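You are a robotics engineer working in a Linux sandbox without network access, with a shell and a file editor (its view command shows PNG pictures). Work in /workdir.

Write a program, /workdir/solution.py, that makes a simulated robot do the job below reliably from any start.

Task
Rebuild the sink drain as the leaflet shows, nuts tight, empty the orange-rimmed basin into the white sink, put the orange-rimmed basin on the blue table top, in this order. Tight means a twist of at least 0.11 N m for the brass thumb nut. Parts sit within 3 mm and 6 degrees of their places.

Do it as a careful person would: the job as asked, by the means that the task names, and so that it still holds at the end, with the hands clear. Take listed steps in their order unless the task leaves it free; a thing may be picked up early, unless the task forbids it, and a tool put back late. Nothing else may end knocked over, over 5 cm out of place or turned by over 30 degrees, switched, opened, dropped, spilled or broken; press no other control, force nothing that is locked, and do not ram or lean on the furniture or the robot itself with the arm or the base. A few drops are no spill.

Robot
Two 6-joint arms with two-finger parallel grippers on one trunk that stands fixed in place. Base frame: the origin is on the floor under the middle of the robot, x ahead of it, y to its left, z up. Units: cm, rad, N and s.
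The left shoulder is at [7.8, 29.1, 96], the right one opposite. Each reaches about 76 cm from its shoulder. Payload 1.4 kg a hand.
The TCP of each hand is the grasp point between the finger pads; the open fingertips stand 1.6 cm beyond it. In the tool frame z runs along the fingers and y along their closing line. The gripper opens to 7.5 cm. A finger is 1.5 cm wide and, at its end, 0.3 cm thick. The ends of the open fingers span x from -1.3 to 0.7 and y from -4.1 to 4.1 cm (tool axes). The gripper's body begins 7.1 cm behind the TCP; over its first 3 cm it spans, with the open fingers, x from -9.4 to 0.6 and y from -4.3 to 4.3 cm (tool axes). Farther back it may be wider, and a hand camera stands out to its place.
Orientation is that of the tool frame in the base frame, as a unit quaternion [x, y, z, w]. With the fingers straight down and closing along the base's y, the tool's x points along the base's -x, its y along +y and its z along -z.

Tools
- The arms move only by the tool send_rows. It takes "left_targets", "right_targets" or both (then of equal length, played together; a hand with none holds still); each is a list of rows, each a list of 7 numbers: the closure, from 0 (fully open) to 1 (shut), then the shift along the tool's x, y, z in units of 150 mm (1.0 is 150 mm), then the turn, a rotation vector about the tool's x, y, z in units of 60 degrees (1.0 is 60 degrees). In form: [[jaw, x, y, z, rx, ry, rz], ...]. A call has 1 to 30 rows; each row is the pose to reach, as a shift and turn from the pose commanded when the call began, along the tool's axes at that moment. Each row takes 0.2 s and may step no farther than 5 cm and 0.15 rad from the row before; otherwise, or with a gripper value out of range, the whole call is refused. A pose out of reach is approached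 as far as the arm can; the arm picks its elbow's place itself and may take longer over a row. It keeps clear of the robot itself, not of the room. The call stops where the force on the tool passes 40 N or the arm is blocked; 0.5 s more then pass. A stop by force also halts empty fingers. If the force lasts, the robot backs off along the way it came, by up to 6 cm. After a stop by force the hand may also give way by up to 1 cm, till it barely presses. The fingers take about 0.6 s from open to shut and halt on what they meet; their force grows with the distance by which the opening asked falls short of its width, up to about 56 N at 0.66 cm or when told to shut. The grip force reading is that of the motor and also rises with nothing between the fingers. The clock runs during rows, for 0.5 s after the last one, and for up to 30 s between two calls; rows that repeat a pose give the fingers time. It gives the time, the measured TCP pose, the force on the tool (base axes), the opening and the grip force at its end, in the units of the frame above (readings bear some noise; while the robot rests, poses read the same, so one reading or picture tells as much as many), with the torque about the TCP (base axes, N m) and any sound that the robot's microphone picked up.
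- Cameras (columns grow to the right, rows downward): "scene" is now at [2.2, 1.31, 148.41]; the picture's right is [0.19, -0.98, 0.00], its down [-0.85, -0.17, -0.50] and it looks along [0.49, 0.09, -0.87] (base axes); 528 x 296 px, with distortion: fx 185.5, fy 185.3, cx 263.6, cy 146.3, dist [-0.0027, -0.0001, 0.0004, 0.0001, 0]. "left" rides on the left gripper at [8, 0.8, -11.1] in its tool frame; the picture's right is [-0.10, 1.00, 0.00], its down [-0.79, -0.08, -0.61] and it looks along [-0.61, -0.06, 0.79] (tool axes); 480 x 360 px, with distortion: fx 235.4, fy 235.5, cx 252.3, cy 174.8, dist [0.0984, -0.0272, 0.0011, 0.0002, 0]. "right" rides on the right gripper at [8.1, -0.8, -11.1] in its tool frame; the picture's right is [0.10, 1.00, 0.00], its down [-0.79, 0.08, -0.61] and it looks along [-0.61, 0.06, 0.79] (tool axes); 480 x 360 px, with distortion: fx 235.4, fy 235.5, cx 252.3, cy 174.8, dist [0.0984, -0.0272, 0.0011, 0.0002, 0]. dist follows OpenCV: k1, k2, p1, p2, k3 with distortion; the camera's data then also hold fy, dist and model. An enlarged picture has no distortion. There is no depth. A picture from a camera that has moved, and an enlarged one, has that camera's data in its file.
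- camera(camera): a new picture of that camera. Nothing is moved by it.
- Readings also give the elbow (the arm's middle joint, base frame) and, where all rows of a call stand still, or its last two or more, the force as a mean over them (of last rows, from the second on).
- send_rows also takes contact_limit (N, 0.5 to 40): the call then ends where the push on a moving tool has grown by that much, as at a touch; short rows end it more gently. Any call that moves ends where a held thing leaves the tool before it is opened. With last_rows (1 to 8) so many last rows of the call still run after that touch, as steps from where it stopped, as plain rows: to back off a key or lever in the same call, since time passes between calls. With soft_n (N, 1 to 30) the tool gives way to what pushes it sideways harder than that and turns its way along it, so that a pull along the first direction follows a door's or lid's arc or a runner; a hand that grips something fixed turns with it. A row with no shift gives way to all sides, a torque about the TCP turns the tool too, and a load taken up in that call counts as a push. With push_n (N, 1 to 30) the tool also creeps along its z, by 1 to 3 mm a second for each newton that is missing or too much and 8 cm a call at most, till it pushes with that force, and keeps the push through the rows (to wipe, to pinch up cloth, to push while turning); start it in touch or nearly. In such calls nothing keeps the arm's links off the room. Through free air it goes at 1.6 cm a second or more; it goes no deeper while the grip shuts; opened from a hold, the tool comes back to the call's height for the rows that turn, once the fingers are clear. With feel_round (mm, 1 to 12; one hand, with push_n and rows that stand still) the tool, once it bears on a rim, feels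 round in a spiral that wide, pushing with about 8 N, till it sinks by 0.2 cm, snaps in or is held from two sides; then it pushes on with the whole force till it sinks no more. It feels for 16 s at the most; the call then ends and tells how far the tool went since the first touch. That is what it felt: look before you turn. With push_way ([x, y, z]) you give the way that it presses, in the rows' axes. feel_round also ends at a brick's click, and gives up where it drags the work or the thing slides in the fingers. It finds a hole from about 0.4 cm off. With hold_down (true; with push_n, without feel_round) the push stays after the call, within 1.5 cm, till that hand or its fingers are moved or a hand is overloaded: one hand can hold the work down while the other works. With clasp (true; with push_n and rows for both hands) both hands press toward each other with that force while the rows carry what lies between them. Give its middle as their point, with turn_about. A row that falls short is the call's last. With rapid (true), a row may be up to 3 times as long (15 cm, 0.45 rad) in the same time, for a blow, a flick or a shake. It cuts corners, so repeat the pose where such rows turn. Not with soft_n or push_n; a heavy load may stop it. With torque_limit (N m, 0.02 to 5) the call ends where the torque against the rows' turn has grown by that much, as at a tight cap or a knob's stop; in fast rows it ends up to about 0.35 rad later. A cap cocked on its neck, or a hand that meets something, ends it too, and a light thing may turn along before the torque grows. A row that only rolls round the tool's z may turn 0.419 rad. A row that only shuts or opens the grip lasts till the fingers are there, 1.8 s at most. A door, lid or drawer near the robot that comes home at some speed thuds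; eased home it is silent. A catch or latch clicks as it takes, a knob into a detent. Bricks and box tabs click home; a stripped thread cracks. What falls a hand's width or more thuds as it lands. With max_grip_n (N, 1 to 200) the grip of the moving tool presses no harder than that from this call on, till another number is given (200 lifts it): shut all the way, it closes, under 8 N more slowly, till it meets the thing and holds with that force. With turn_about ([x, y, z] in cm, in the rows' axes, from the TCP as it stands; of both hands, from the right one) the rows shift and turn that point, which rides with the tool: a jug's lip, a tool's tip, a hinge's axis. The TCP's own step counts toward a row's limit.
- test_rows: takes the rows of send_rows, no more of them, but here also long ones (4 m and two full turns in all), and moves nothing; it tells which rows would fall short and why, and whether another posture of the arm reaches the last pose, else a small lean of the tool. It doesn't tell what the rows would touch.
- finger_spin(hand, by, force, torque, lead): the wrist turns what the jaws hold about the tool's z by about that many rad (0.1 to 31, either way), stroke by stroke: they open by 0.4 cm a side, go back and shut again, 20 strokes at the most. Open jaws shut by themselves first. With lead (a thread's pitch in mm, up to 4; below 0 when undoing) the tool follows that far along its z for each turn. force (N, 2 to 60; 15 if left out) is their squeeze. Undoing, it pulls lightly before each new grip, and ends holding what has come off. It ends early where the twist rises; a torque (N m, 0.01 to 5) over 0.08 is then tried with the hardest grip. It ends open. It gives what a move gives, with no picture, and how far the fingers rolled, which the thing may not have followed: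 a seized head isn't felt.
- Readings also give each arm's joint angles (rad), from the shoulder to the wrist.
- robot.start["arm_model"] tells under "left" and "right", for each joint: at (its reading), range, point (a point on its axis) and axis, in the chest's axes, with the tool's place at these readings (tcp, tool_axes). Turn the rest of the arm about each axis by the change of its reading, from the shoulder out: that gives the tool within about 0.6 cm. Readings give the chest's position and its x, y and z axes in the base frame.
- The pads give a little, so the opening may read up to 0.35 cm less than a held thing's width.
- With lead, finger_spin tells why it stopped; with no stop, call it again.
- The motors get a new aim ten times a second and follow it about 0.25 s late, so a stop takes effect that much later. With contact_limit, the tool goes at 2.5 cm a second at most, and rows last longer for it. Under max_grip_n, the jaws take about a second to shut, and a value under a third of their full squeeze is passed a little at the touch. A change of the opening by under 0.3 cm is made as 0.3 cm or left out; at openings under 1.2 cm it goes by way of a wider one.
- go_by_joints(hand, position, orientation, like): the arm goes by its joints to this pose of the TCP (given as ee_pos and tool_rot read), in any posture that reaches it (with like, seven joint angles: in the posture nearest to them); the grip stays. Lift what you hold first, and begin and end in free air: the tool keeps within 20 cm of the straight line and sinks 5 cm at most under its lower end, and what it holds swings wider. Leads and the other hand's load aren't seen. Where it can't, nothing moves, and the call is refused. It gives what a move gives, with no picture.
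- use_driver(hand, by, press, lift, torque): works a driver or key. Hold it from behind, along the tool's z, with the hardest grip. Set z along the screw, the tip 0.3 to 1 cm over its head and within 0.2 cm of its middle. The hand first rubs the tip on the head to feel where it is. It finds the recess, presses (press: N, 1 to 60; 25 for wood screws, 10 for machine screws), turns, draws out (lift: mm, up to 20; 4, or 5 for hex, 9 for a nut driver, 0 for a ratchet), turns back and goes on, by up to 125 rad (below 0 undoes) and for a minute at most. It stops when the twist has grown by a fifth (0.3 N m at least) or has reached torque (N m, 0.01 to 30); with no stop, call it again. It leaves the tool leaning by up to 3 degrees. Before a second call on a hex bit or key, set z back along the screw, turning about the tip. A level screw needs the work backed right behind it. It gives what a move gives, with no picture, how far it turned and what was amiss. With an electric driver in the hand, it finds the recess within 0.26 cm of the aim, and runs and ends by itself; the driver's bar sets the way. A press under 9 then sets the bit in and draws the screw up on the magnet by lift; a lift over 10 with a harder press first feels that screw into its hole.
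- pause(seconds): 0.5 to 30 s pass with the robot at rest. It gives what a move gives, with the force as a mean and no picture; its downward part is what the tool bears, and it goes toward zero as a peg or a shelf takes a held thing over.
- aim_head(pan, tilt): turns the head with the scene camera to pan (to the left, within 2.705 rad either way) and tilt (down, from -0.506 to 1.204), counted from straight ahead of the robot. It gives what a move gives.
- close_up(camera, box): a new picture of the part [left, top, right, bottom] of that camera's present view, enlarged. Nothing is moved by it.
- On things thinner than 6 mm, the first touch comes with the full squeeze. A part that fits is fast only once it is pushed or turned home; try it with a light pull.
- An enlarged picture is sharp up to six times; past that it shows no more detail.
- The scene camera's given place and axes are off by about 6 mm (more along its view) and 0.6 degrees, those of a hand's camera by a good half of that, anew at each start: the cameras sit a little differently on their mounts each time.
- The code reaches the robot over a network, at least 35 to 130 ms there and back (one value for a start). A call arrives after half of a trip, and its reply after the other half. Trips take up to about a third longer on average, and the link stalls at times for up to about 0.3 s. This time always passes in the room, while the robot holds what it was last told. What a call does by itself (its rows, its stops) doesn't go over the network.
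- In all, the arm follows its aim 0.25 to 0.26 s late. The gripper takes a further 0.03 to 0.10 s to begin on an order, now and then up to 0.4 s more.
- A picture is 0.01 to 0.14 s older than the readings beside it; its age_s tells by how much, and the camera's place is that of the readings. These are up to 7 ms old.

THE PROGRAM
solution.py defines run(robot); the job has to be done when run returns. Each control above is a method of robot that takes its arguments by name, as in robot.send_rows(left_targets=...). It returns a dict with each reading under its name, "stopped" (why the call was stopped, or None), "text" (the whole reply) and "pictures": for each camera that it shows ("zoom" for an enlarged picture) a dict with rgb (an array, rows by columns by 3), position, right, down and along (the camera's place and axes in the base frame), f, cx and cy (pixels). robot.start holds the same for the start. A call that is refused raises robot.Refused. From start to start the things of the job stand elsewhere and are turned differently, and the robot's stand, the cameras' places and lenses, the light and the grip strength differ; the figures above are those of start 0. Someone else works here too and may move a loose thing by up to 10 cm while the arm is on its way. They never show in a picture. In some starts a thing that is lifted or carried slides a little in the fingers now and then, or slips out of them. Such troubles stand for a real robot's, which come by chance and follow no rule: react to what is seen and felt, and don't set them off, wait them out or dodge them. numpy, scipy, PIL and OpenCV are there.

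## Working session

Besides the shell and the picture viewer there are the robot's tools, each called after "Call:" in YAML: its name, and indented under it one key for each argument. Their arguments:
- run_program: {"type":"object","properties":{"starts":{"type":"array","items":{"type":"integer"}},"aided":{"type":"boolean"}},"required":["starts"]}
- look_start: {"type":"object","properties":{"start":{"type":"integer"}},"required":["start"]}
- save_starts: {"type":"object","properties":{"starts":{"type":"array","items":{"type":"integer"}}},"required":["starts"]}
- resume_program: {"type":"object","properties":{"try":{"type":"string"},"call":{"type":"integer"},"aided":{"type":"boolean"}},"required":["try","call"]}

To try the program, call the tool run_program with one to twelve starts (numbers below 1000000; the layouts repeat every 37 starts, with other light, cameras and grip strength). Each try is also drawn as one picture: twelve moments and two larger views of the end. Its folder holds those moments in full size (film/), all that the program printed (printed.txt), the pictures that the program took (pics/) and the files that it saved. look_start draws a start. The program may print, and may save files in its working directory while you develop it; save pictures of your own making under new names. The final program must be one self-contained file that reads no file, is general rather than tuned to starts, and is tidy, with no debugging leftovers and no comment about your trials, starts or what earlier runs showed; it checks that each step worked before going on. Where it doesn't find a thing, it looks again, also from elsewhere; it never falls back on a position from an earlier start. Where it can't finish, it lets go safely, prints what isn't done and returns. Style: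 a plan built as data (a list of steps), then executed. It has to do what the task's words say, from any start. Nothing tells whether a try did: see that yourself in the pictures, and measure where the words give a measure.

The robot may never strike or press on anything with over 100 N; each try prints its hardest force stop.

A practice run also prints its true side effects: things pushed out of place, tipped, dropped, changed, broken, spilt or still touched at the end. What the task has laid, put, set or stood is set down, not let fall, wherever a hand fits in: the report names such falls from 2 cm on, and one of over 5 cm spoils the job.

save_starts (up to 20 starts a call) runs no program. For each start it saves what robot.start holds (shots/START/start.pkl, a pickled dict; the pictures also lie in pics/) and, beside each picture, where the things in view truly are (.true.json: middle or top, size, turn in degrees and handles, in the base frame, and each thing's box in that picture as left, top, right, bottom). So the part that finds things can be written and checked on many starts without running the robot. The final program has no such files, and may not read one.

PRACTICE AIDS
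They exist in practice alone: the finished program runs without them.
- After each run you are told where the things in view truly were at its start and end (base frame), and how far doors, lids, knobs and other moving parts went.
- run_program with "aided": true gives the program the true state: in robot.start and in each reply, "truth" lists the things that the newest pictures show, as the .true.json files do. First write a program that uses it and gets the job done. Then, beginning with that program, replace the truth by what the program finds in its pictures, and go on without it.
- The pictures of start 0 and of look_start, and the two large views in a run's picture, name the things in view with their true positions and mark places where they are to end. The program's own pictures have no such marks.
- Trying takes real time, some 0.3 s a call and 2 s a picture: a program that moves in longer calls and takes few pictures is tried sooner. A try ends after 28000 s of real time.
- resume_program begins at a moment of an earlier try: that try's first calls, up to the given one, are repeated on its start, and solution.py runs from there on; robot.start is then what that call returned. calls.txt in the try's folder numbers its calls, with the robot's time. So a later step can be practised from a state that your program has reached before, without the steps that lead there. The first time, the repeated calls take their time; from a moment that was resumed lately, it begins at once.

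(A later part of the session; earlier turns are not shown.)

```bash
cd /workdir/dev; wc -l src/*.py; cat build.sh
```

```text
   356 src/a_base.py
   426 src/b_vision.py
   231 src/c_hand.py
   272 src/d_site.py
   772 src/e_parts.py
   273 src/f_basin.py
    50 src/g_plan.py
  2380 total
#!/bin/bash
# build.sh [extra files]: src/*.py + extras -> solution.py ; src only -> dev/prog.py (importable)
cd /workdir/dev; cat src/*.py > prog.py; cat prog.py "$@" > /workdir/solution.py; python3 -m py_compile /workdir/solution.py
```

```bash
cd /workdir/dev; cat src/a_base.py
```

```text
"""Rebuild a sink drain from its loose parts, then empty a basin into the sink.

Lengths are in cm and angles in rad, in the robot's base frame.  The arms do not stand where they
are read to, so each is first calibrated on the drain with its own camera, and every grip and fit
is aimed by matching the known circles of the parts to the edges in that camera's pictures.
"""
from dataclasses import dataclass
from functools import lru_cache

import cv2
import numpy as np
from scipy.optimize import least_squares
from scipy.spatial import ConvexHull
from scipy.spatial.transform import Rotation

# ------------------------------------------------------------------ the workplace

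TABLE_Z = 74.0
RIM_Z = 74.4
FLOOR_Z = 67.0                          # of the sink, level with the drain's flange
SINK_INNER = np.array([19.3, 15.2])     # half sizes about the drain
SINK_OUTER = np.array([21.3, 17.2])
TABLE_FRONT, TABLE_BACK, TABLE_SIDE = 24.0, 45.0, 64.0      # the top's edges, from the drain
TAP = np.array([15.0, -6.0, 27.0])      # the spout's end, from the drain
FLANGE_RADIUS = 5.6
BORE = [(4.82, 0.0), (3.05, -0.6), (2.6, -2.85)]        # radius and height of the drain's steps
CUP_MOUTH = (1.76, -3.7)                # the same of the seated trap cup's rim
MIDDLE = np.zeros(3)                    # places in the drain, from its middle
STUDS = np.array([[0.0, 3.9, 0.0], [0.0, -3.9, 0.0]])
STUD_TOP = 1.05
BALL_RADIUS = 1.08
BASIN_RADIUS, BASIN_HEIGHT = 16.0, 11.6
UP = np.array([0.0, 0.0, 1.0])


@dataclass(frozen=True)
class Part:
    """A part's size, how it is gripped and where it belongs.  Heights are those of its foot."""
    radius: float
    height: float
    entry: float        # over the sink's floor, where it begins to go in
    seat: float         # over the sink's floor, in the finished drain
    drop: float         # how far above its seat it may be let go, where the fingers get no deeper
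    ends: float         # how far above its foot the fingers end
    touch: float        # how far above their ends they touch it
    free_gap: float
    grip_gap: float     # wider than the free gap for a part that is gripped from inside
    back: float = 0.0   # how far it is gripped from the fingers' middle toward their lower corner
    press: float = 0.0  # how much lower the fingers are sent, so that they bear on the ground

    @property
    def hollow(self):
        return self.grip_gap > self.free_gap


PARTS = {
    "cup": Part(2.25, 4.0, -0.3, -7.7, 1.5, 3.0, 1.0, 0.6, 2.45),
    "fallen cup": Part(2.25, 4.0, 0.0, 0.0, 0.0, 2.0, 0.9, 6.2, 3.7),
    "ball": Part(1.1, 2.2, -0.3, -7.3, 4.3, 0.85, 0.25, 3.6, 1.6),
    "ring": Part(2.9, 0.8, -0.3, -2.85, 0.8, 0.36, 0.44, 1.6, 4.3, press=0.35),
    "funnel": Part(2.9, 3.4, -0.3, -4.75, 2.4, 3.0, 0.2, 6.6, 5.3, back=0.25),
    "sieve": Part(2.9, 1.5, -0.3, -2.35, 1.8, 1.1, 0.2, 6.6, 5.3, back=0.25),
    "grate": Part(4.7, 2.2, STUD_TOP, -0.5, 0.2, 1.0, 0.5, 3.0, 0.6),
    "nut": Part(0.9, 1.4, STUD_TOP, 0.3, 0.2, 0.6, 0.35, 3.2, 1.15),
}


class Trouble(Exception):
    """A step did not work out."""


# ------------------------------------------------------------------ geometry

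def rot_x(a):
    c, s = np.cos(a), np.sin(a)
    return np.array([[1, 0, 0], [0, c, -s], [0, s, c]])


def rot_y(a):
    c, s = np.cos(a), np.sin(a)
    return np.array([[c, 0, s], [0, 1, 0], [-s, 0, c]])


def rot_z(a):
    c, s = np.cos(a), np.sin(a)
    return np.array([[c, -s, 0], [s, c, 0], [0, 0, 1]])


def turn(vector):
    return cv2.Rodrigues(np.asarray(vector, float))[0]


def turn_of(matrix):
    return Rotation.from_matrix(matrix).as_rotvec()


def norm(v):
    return float(np.linalg.norm(v))


def unit(v):
    return np.asarray(v, float) / np.linalg.norm(v, axis=-1, keepdims=True)


def wrap(angle, period=2 * np.pi):
    return (angle + period / 2) % period - period / 2


def ramp(x, zero, one):
    return np.clip((x - zero) / (one - zero), 0, 1)


def swing(a, b):
    """The smallest rotation that takes direction a to direction b."""
    axis = np.cross(a, b)
    return turn(axis / max(norm(axis), 1e-12) * np.arctan2(norm(axis), a @ b))


def circle(radius, z=0.0, n=48):
    a = np.arange(n) * 2 * np.pi / n
    return np.c_[radius * np.cos(a), radius * np.sin(a), np.full(n, z)]


def drum(place, radius, height, n=12):
    """Points round the foot and the top of an upright cylinder."""
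    return place + np.vstack([circle(radius, 0, n), circle(radius, height, n)])


def level_distance(points, place):
    return np.linalg.norm((np.asarray(points) - place)[..., :2], axis=-1)


class Pose:
    """A place p and axes R."""

    def __init__(self, p=(0, 0, 0), R=None):
        self.p = np.array(p, float)
        self.R = np.eye(3) if R is None else np.array(R, float)

    def __matmul__(self, other):
        return Pose(self.p + self.R @ other.p, self.R @ other.R)

    def __call__(self, points):
        return np.asarray(points, float) @ self.R.T + self.p

    def inverse(self):
        return Pose(-self.R.T @ self.p, self.R.T)

    def shifted(self, by):
        return Pose(self.p + by, self.R)

    def turned(self, R, about):
        return Pose(about + R @ (self.p - about), R @ self.R)

    def steps_to(self, other, length, angle):
        """Even steps to another pose, none longer or turning more than given."""
        shift, rotation = other.p - self.p, turn_of(other.R @ self.R.T)
        count = int(max(norm(shift) / length, norm(rotation) / angle)) + 1
        shares = np.arange(1, count) / count
        return [Pose(self.p + shift * share, turn(rotation * share) @ self.R) for share in shares] + [other]

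    @property
    def axis(self):
        return self.R[:, 2]

    @property
    def tilt(self):
        return float(np.arccos(np.clip(self.R[2, 2], -1, 1)))

    @property
    def yaw(self):
        return float(np.arctan2(self.R[1, 0], self.R[0, 0]))

    def with_yaw(self, yaw):
        return Pose(self.p, swing(UP, self.axis) @ rot_z(yaw))


# ------------------------------------------------------------------ kinematics

SIDE = {"left": 1, "right": -1}
JOINT_LOW = np.array([-2.583, -1.536, 0.035, -1.536, 0.035, -2.059])
JOINT_HIGH = np.array([3.019, 2.059, 3.054, 1.536, 3.107, 2.059])
JOINT_GIVE = np.array([1 / 80] * 3 + [1 / 10] * 3)      # rad for each N m
SHOULDER_OUT = 2.0
UPPER_ARM = 26.4
FOREARM = np.array([24.5, 0.0, 6.0])
WRIST_LINK = 7.4
WRIST_TO_TCP = np.array([-4.4, 0.0, -16.63])
FINGERS_DOWN = np.diag([-1.0, 1.0, -1.0])
STRAIGHT_ELBOW = np.arctan2(FOREARM[2], FOREARM[0])


def arm_root(side):
    return np.array([6.0, 30.0 * side, 96.0])


def chain(side, q):
    """The joints' places and axes, and the tool's pose, at joint angles q."""
    R = rot_z(-side * q[0])
    points = [arm_root(side)]
    points.append(points[-1] + SHOULDER_OUT * R[:, 0])
    points.append(points[-1] + R @ rot_y(q[1]) @ (UPPER_ARM * UP))
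    points.append(points[-1] + R @ rot_y(q[1] + q[2] - np.pi / 2) @ FOREARM)
    axes = [-side * UP, R[:, 1], R[:, 1], R[:, 1]]
    R = R @ rot_y(q[1] + q[2] + q[3] - np.pi)
    points += [points[-1] - WRIST_LINK * R[:, 2]] * 2
    axes.append(side * R[:, 0])
    R = R @ rot_x(side * (q[4] - np.pi / 2))
    axes.append(side * R[:, 2])
    R = R @ rot_z(side * q[5])
    return np.array(points), np.array(axes), Pose(points[-1] + R @ WRIST_TO_TCP, R @ FINGERS_DOWN)


def wrist_points(side, q):
    """The middles of the wrist's motors."""
    points, axes, _ = chain(side, q)
    return np.array([points[3], points[4], points[4] + 5.0 * side * axes[4]])


def forward(side, q):
    return chain(side, q)[2]


def inverse(side, pose):
    """The joint angles that give the tool this pose, or None."""
    R = pose.R @ FINGERS_DOWN
    wrist = pose.p - R @ WRIST_TO_TCP - arm_root(side)
    heading = np.arctan2(wrist[1], wrist[0])
    R = rot_z(-heading) @ R
    pitch, roll, spin = np.arctan2(R[0, 2], R[2, 2]), np.arcsin(np.clip(-R[1, 2], -1, 1)), np.arctan2(R[1, 0], R[1, 1])
    out = np.hypot(wrist[0], wrist[1]) - SHOULDER_OUT + WRIST_LINK * np.sin(pitch)
    up = wrist[2] + WRIST_LINK * np.cos(pitch)
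    fore = norm(FOREARM)
    cosine = (out ** 2 + up ** 2 - UPPER_ARM ** 2 - fore ** 2) / (2 * UPPER_ARM * fore)
    if abs(cosine) > 1:
        return None
    bend = np.arccos(cosine)
    shoulder = np.arctan2(out, up) - np.arctan2(fore * np.sin(bend), UPPER_ARM + fore * cosine)
    elbow = bend + STRAIGHT_ELBOW
    return np.array([-side * heading, shoulder, elbow, pitch + np.pi - shoulder - elbow,
                     side * roll + np.pi / 2, side * spin])


def joint_room(q):
    """How far the joints are from their ends and the elbow from being straight."""
    if q is None:
        return -1.0
    return float(min((q - JOINT_LOW).min(), (JOINT_HIGH - q).min(), 0.5 * (q[2] - STRAIGHT_ELBOW - 0.15)))


def weight_moments(side, q):
    """Roughly what the arm's own weight loads each joint with, in N m."""
    points, axes, tool = chain(side, q)
    places = np.array([points[1], (points[1] + points[2]) / 2, (points[2] + points[3]) / 2, points[3], points[4],
                       (2 * points[4] + tool.p) / 3])
    masses = np.array([0.0, 1.4, 1.0, 0.45, 0.4, 0.8])
    beyond = np.cumsum(masses[::-1])[::-1]
    lever = np.cumsum((masses[:, None] * places)[::-1], 0)[::-1] - beyond[:, None] * points
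    return 0.098 * (lever[:, 0] * axes[:, 1] - lever[:, 1] * axes[:, 0])


def hand_axes(heading, lean):
    """Fingers down, closing across the heading, their tips leaning along it."""
    return rot_z(heading) @ rot_y(-lean) @ FINGERS_DOWN


def heading_of(pose):
    return float(np.arctan2(-pose.R[0, 1], pose.R[1, 1]))


# ------------------------------------------------------------------ the gripper's shape

FULL_GAP = 7.5
TIP = np.array([0.0, 0.0, 1.6])         # middle of the fingers' ends, in the tool frame
FINGER_SECTIONS = [(1.6, -0.65, 0.7, 0.3), (0.1, -2.05, 0.71, 0.5), (-0.9, -2.95, 0.72, 0.72),
                   (-3.4, -5.3, 0.78, 1.6), (-6.7, -9.5, 0.85, 2.4)]        # z, x from, x to, thickness


def finger_corners(gap, which):
    return np.array([[x, which * (gap / 2 + t), z] for z, x0, x1, thick in FINGER_SECTIONS
                     for x in (x0, x1) for t in (0, thick)])


@lru_cache(None)
def hand_solids(gap):
    """The fingers and the gripper's body as convex solids: rows of planes, in the tool frame."""
    body = [[x, y, z] for x in (-9.6, 0.9) for y in (-6.5, 6.5) for z in (-6.7, -16.0)]
    solids = [np.array(body)]
    for which in (-1, 1):
        corners = finger_corners(gap, which)
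        solids += [corners[:12], corners[8:]]
    return [ConvexHull(s).equations for s in solids]


def hidden_by(solids, eye, points):
    """Which points are hidden from the eye by one of the convex solids."""
    hidden = np.zeros(len(points), bool)
    for planes in solids:
        start = planes[:, :3] @ eye + planes[:, 3] - 0.04
        slope = (points - eye) @ planes[:, :3].T
        reach = -start / np.where(np.abs(slope) < 1e-9, 1e-9, slope)
        enter = np.where(slope < 0, reach, -np.inf).max(1)
        leave = np.where(slope >= 0, reach, np.inf).min(1)
        hidden |= (enter < leave) & (enter < 1) & (leave > 0)
    return hidden


def drum_solid(pose, radius, height):
    return ConvexHull(pose(drum(0.0, radius, height))).equations


@lru_cache(None)
def finger_points(gap):
    """Points along the fingers' edges, in the tool frame."""
    points = []
    for which in (-1, 1):
        corners = finger_corners(gap, which).reshape(-1, 4, 3)
        points += [a + share * (b - a) for a, b in zip(corners, corners[1:]) for share in (0, 0.2, 0.4, 0.6, 0.8)]
    return np.vstack(points)


BODY_POINTS = np.array([[x, y, z] for x in (-9.6, -4.4, 0.9) for y in (-6.5, -3, 0, 3, 6.5) for z in (-6.7, -9.5)]
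                       + [[8 + x, y, z - 11.1] for x, z in ((1.5, 0), (-1.5, 0), (0, 1.4)) for y in (-2.1, 0, 2.1)])
HAND_POINTS = np.vstack([finger_points(4.0)[::3], BODY_POINTS])
CHEST = np.array([16.2, 43.1, 85.7])    # front, side and top of the beam that carries the arms


def body_clearance(pose):
    """How far the hand keeps from the robot's chest and shoulders."""
    points = pose(HAND_POINTS)
    shoulder = arm_root(np.sign(pose.p[1]))
    return float(min((np.abs(points) - CHEST).max(1).min(),
                     np.maximum(level_distance(points, shoulder) - 5.5, points[:, 2] - 101.0).min()))


def past_chest(eye, point):
    """How far a point lies beyond what the chest hides from an eye."""
    if eye[0] > CHEST[0] or abs(eye[1] + point[1]) / 2 > CHEST[1] + 3:
        return 9.0
    return float(point[0] - CHEST[0] - (CHEST[0] - eye[0]) * (CHEST[2] - point[2]) / max(eye[2] - CHEST[2], 0.5))


def finger_middle(lean, height):
    """How far the middle of a leaning finger lies ahead of its end, at a height above that end."""
    c, s = np.cos(lean), np.sin(lean)
    back = -(0.7 + s * height) / c
    front = 0.65 * c + (0.93 * c - s) * max(0.0, height - 0.65 * s) / (c + 0.93 * s)
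    return (back + front) / 2


def grip_pose(kind, heading, lean):
    """The tool's pose on an upright part, from that part's foot."""
    part = PARTS[kind]
    ends = max(part.ends + 2.4 * max(0.0, part.touch - 0.5) * max(0.0, -lean), 0.12 + 0.7 * abs(np.sin(lean)))
    ahead = -finger_middle(lean, max(0.1, part.touch + part.ends - ends))
    return Pose(ahead * rot_z(heading)[:, 0] + ends * UP, hand_axes(heading, lean)) @ Pose(-TIP - (part.back, 0, 0))
```

```bash
cd /workdir/dev; cat src/d_site.py
```

```text
# ------------------------------------------------------------------ the robot at the sink

class Site:
    """The robot, and what it has learnt about where things are."""

    def __init__(self, robot):
        self.link = Link(robot)
        self.hands = {name: Hand(self.link, name) for name in SIDE}
        self.drain = self.white = self.leaflet = self.overview = None
        self.loose = []                 # (kind, foot) of the parts that stand about
        self.fitted = []                # kinds of the parts that are in the drain
        self.basin_way = []             # the poses that the basin has passed since it was gripped
        self.water = USUAL_WATER        # the weight of what it holds, in N

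    def other(self, hand):
        return self.hands["right" if hand.name == "left" else "left"]

    # ---- keeping clear

    def in_sink(self, points):
        """How far points lie inside the sink's walls."""
        return (SINK_INNER - np.abs(np.asarray(points)[..., :2] - self.drain[:2])).min(-1)

    def before_leaflet(self, points):
        foot = np.full(len(points), self.drain[0] + SINK_OUTER[0] + 1.0)
        if self.leaflet is not None:
            line = np.polyval(self.leaflet, points[:, 1])
            foot = np.where(points[:, 1] > self.drain[1] + SINK_OUTER[1], line, np.maximum(line, foot))
        foot = np.where(points[:, 1] > self.drain[1], foot + 0.3 * (points[:, 2] - TABLE_Z), self.drain[0] + TABLE_BACK)
        return foot - points[:, 0]

    def off_furniture(self, points):
        """How far points keep from the sink's walls and rim, and from the leaflet."""
        inside = self.in_sink(points)
        walls = np.max([inside, SINK_INNER[0] - SINK_OUTER[0] - inside, points[:, 2] - RIM_Z], 0)
        return float(np.minimum(walls, self.before_leaflet(points)).min())

    def off_tap(self, points):
        off = points - self.drain - TAP
        off = np.c_[np.minimum(off[:, 0], 0), off[:, 1], off[:, 2] - np.clip(off[:, 2], 0, 6)]
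        return float(np.linalg.norm(off, axis=1).min())

    def off_ground(self, points):
        return float((points[:, 2] - np.where(self.in_sink(points) > 0, FLOOR_Z, TABLE_Z)).min())

    def off_parts(self, points, but=None):
        """How far points keep from the loose parts, but for the one at a given place."""
        return min((float(np.maximum(level_distance(points, foot) - PARTS[kind].radius,
                                     points[:, 2] - foot[2] - PARTS[kind].height).min())
                    for kind, foot in self.loose if but is None or level_distance(foot, but) > 1.0), default=9.0)

    def clearance(self, pose, gap, but=None):
        """How far the hand keeps from all that is known, the ground under its fingers aside."""
        body = pose(BODY_POINTS)
        points = np.vstack([pose(finger_points(gap)), body])
        return min(self.off_furniture(points), self.off_ground(body), self.off_parts(points, but))

    def wrist_clearance(self, hand, pose):
        """How far the wrist and the gripper's body keep from the tap and the leaflet, at a pose within reach."""
        points = wrist_points(hand.side, hand.joints_for(pose)) + hand.errors[6:9]
        return min(self.off_tap(points) - 8.0, self.off_tap(pose(BODY_POINTS)) - 6.0,
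                   self.before_leaflet(points).min() - 3.5)

    def bore_clearance(self, pose, gap):
        """How far the fingers keep from the drain's steps, and from its studs."""
        points = pose(finger_points(gap)) - self.drain
        steps = min(np.maximum(radius - level_distance(points, 0.0), points[:, 2] - z).min() for radius, z in BORE)
        studs = pose.inverse()(self.drain + STUDS + STUD_TOP * UP)
        return float(steps), min(float((studs @ s[:, :3].T + s[:, 3]).max(1).min()) for s in hand_solids(gap)) - 0.25

    def roof(self, points, margin):
        """The heights that points must keep on their way."""
        heights = np.where(self.in_sink(points) > 2.0, FLOOR_Z + 1.0, RIM_Z) + margin
        for kind, foot in self.loose:
            near = level_distance(points, foot) < PARTS[kind].radius + 2.5
            heights[near] = np.maximum(heights[near], foot[2] + PARTS[kind].height + 3.0)
        heights[points[:, 1] < self.drain[1] - SINK_INNER[1] - 1] = TABLE_Z + BASIN_HEIGHT + 3.0
        at_chest = (np.abs(points[:, :2]) < CHEST[:2] + 2.0).all(1)
        heights[at_chest] = np.maximum(heights[at_chest], CHEST[2] + 2.0)
        return heights

    # ---- getting about

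    def raised(self, hand, pose, height):
        """The pose with the fingers' ends at a height at least, drawn in as the arm's reach or the tap demands."""
        pose = pose.shifted(UP * max(0.0, height - pose(TIP)[2]))
        inward = -rot_z(hand.bearing(pose.p))[:, 0]
        ways = [(d, 0.0) for d in np.arange(0, 16, 0.25)] + [(d, a) for a in (0.1, 0.2, 0.3, 0.45) for d in (0, 3, 6)]
        choices = (pose.turned(turn(np.cross(UP, inward) * lean), pose(TIP)).shifted(d * inward) for d, lean in ways)
        return next((choice for choice in choices
                     if joint_room(hand.joints_for(choice)) > 0 and self.wrist_clearance(hand, choice) > 0), pose)

    def upright_way(self, hand, pose, heights):
        count = int(abs(heights[1] - heights[0]) / 2) + 2
        return [self.raised(hand, pose, z) for z in np.linspace(*heights, count)[1:]]

    def rise(self, hand, height):
        if height > hand.goal(TIP)[2] + 0.05:
            hand.follow(self.upright_way(hand, hand.goal, (hand.goal(TIP)[2], height)), 8.0)

    def way_over(self, hand, pose):
        """Poses that lead to a pose over all that stands in between, no higher than they need."""
        shape, margin = HAND_POINTS, 5.0
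        if hand.load is not None:
            part = PARTS[hand.load]
            shape, margin = np.vstack([shape, hand.held(drum(0.0, part.radius, part.height))]), 3.0
        poses = [hand.goal] + hand.way_to(pose)
        if len(poses) < 6 and level_distance(pose(TIP), hand.goal(TIP)) < 3:
            return poses[1:]
        needs = [p(TIP)[2] + (self.roof(p(shape), margin) - p(shape)[:, 2]).max() for p in poses]
        heights = [max(needs[max(0, k - 1):k + 2] + [p(TIP)[2]]) for k, p in enumerate(poses)]
        return (self.upright_way(hand, poses[0], (poses[0](TIP)[2], heights[0]))
                + [self.raised(hand, p, z) for p, z in zip(poses[1:], heights[1:])]
                + self.upright_way(hand, pose, (heights[-1], pose(TIP)[2])))

    def travel(self, hand, pose, speed=14.0, alone=True):
        if alone:
            self.park(self.other(hand))
        hand.lag = np.zeros(3)
        for _ in range(3):
            arrived = hand.follow(self.way_over(hand, pose), speed)
            if hand.load is not None and not hand.holds():
                raise Trouble("the %s slipped out of the fingers" % hand.load)
            if arrived:
                return
            speed = 9.0
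        raise Trouble("the %s arm did not get where it should" % hand.name)

    def park(self, hand):
        """Swing an arm aside, out of the head's view and the other arm's way."""
        heading = 1.15 * hand.side
        pose = Pose(arm_root(hand.side) + 24 * rot_z(heading)[:, 0] + 2 * UP, hand_axes(heading, 0.0))
        if norm(hand.goal.p - pose.p) < 3:
            return
        if self.drain is None:
            hand.follow(hand.way_to(pose), 20.0)
        else:
            self.travel(hand, pose, 20.0, alone=False)

    def view_pose(self, hand, point, heading, elevation, distance, above=0.25):
        """The hand's pose from which its camera sees a point, an angle above the picture's middle."""
        sight = rot_z(heading) @ [np.cos(elevation), 0, -np.sin(elevation)]
        R = hand_axes(heading, np.pi / 2 - elevation + above - np.arccos(hand.mount.axis[2]))
        return Pose(point - distance * sight - R @ hand.mount.p, R)

    def go_to_see(self, hand, point, turned, elevation, distance):
        """Point the hand's camera at a point, as nearly in the given way as the arm can.  True if it can."""
        bearing = hand.bearing(point)
        choices = (self.view_pose(hand, point, bearing + turned * share, elevation - lower, distance + farther)
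                   for share in (1, 0.75, 0.5, 0.25, 0) for lower in (0, 0.1, 0.2, -0.2, -0.4) for farther in (0, 3, 6))
        return self.go_to_first(hand, choices)

    def go_to_first(self, hand, poses):
        """Bring the hand to rest at the first of the poses that it can freely take.  True if there is one."""
        pose = next((p for p in poses if hand.room(p) > 0.08 and self.clearance(p, FULL_GAP) > 2.0
                     and self.wrist_clearance(hand, p) > 0.5), None)
        if pose is not None:
            self.travel(hand, pose)
            hand.move(pose, rest=2)
        return pose is not None

    def go_above(self, point):
        """Bring a hand's camera as steeply over a point as the arms allow.  Gives that hand."""
        for slants in ((0.0, 0.1), (0.2,), (0.3, 0.4)):
            for hand in sorted(self.hands.values(), key=lambda hand: norm(hand.goal.p - point)):
                views = [self.view_pose(hand, point, hand.bearing(point) + turned, 1.4, 23.0, 0.42)
                         for turned in (0, 0.5, -0.5, 1, -1, 1.4, -1.4, 1.7, -1.7)]
                choices = (view.turned(turn(-slant * rot_z(hand.bearing(point))[:, 1]), point)
                           for slant in slants for view in views)
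                if self.go_to_first(hand, choices):
                    return hand
        raise Trouble("no hand can look straight down on the part")

    # ---- looking about

    def enlarged(self, points):
        """A picture of the head's camera, enlarged round some points."""
        if self.overview is None:
            self.overview = View(self.link.picture("scene"))
        return View(self.link.picture("scene", self.overview.box_round(points)), self.white)

    def head_view(self, xs, ys, zs):
        """An enlarged picture of a box, with both arms out of the way."""
        for hand in self.hands.values():
            self.park(hand)
        return self.enlarged([[x, y, z] for x in xs for y in ys for z in zs])

    def parts_in(self, view):
        """The loose parts that a picture shows on the table and on the sink's floor, as (kind, foot)."""
        found, middle = [], self.drain[:2]
        table = grid(middle - (TABLE_FRONT + 1, SINK_OUTER[1] + 6), middle + (30, TABLE_SIDE), TABLE_Z, 0.25)
        floor = grid(middle - SINK_INNER - 4, middle + SINK_INNER + 4, FLOOR_Z, 0.25)
        through = floor + (view.camera.p - floor) * (RIM_Z - FLOOR_Z) / (view.camera.p[2] - FLOOR_Z)
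        on_table = (self.in_sink(table) < 0.3) & (self.before_leaflet(table.reshape(-1, 3)) > 0).reshape(len(table), -1)
        on_floor = (self.in_sink(floor) > 0) & (self.in_sink(through) > 0) & (level_distance(floor, self.drain) > 7.0)
        zones = [(table, on_table), (floor, on_floor)]
        for kind in ("grate", "sieve", "funnel", "cup", "ring", "ball", "nut"):
            scores = [patch_scores(view, kind, places) * allowed for places, allowed in zones]
            for _ in range((2 if kind == "nut" else 1) - self.fitted.count(kind)):
                for other, foot in found:
                    for (places, _), score in zip(zones, scores):
                        score[level_distance(places, foot) < PARTS[other].radius + 0.9] = 0
                foot, score = max((best_patch(places, score) for (places, _), score in zip(zones, scores)),
                                  key=lambda patch: patch[1])
                if score > 0.5:
                    found.append((kind, foot))
        return found

    def survey(self):
        """See where the loose parts are now."""
        view = self.head_view(self.drain[0] + np.array([-25, 27]), self.drain[1] + np.array([-18, 65]), [TABLE_Z])
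        if self.leaflet is None:
            self.leaflet = find_leaflet(view, self.drain)
        self.loose = self.parts_in(view)

    def misses(self, kind):
        """Whether a part of this kind is neither fitted nor known to stand about."""
        return [other for other, _ in self.loose].count(kind) + self.fitted.count(kind) < (2 if kind == "nut" else 1)

    def search(self, kind):
        """Look for a part with the left hand's camera, where the head's may not see it."""
        hand = self.hands["left"]
        for x, y, z in ((-16, 26, TABLE_Z), (-14, 48, TABLE_Z), (8, 44, TABLE_Z), (8, 24, TABLE_Z), (-8, 0, FLOOR_Z)):
            if self.go_to_see(hand, np.r_[self.drain[:2] + (x, y), z], 0.6 * np.sign(x), 1.15, 30.0):
                seen = [(other, foot) for other, foot in self.parts_in(hand.look()) if other == kind]
                if seen:
                    self.loose += seen
                    return


def find_drain(site):
    for pan, tilt in ((0.15, 1.0), (-0.2, 0.9), (0.5, 0.9)):
        site.link.call("aim_head", pan=pan, tilt=tilt)
        site.overview = None
        view = site.head_view((22, 68), (-28, 24), [FLOOR_Z])
        found = find_flange(view, (45.0, -2.0), 22.0)
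        if found is not None:
            view.balance(found[1])
            flange = fit(view, "drain", Pose(found[0]), (0.6, 0.6, 0.02), 0.01)
            if flange.good():
                site.drain, site.white = np.r_[flange.pose.p[:2], FLOOR_Z], found[1]
                return site.survey()
    raise Trouble("the drain was not found")


def calibrate(site, name):
    """Look at the drain from several sides, and at the own fingers, to learn an arm's errors."""
    hand = site.hands[name]
    for way in ((0.0, 0.85, 28), (0.9, 0.95, 24), (-0.9, 0.95, 24), (0.0, 0.7, 19), (0.4, 0.7, 22), (-0.4, 0.8, 30)):
        if not site.go_to_see(hand, site.drain, *way):
            continue
        rough = not hand.sightings
        view = hand.look(site.drain + circle(13.0 if rough else 7.5))
        spot = find_flange(view, site.drain, 7.0 if rough else 4.0)
        if spot is None:
            continue
        if hand.white is None:
            hand.white = spot[1]
            view.balance(hand.white)
        flange = fit(view, "drain", fit(view, "drain", Pose(spot[0]), 0.9, 0.05).pose, 0.9, 0.05)
        if not flange.good(0.7, 0.5):
            continue
        if hand.tip_in_camera is None:
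            hand.find_tips()
        hand.note(view, flange, find_studs(view, flange.pose))
        hand.calibrate(site.drain)
        if len(hand.sightings) >= 4 and hand.tip_in_camera is not None:
            return
    if len(hand.sightings) < 2 or hand.tip_in_camera is None:
        raise Trouble("the %s arm could not be calibrated" % name)
```

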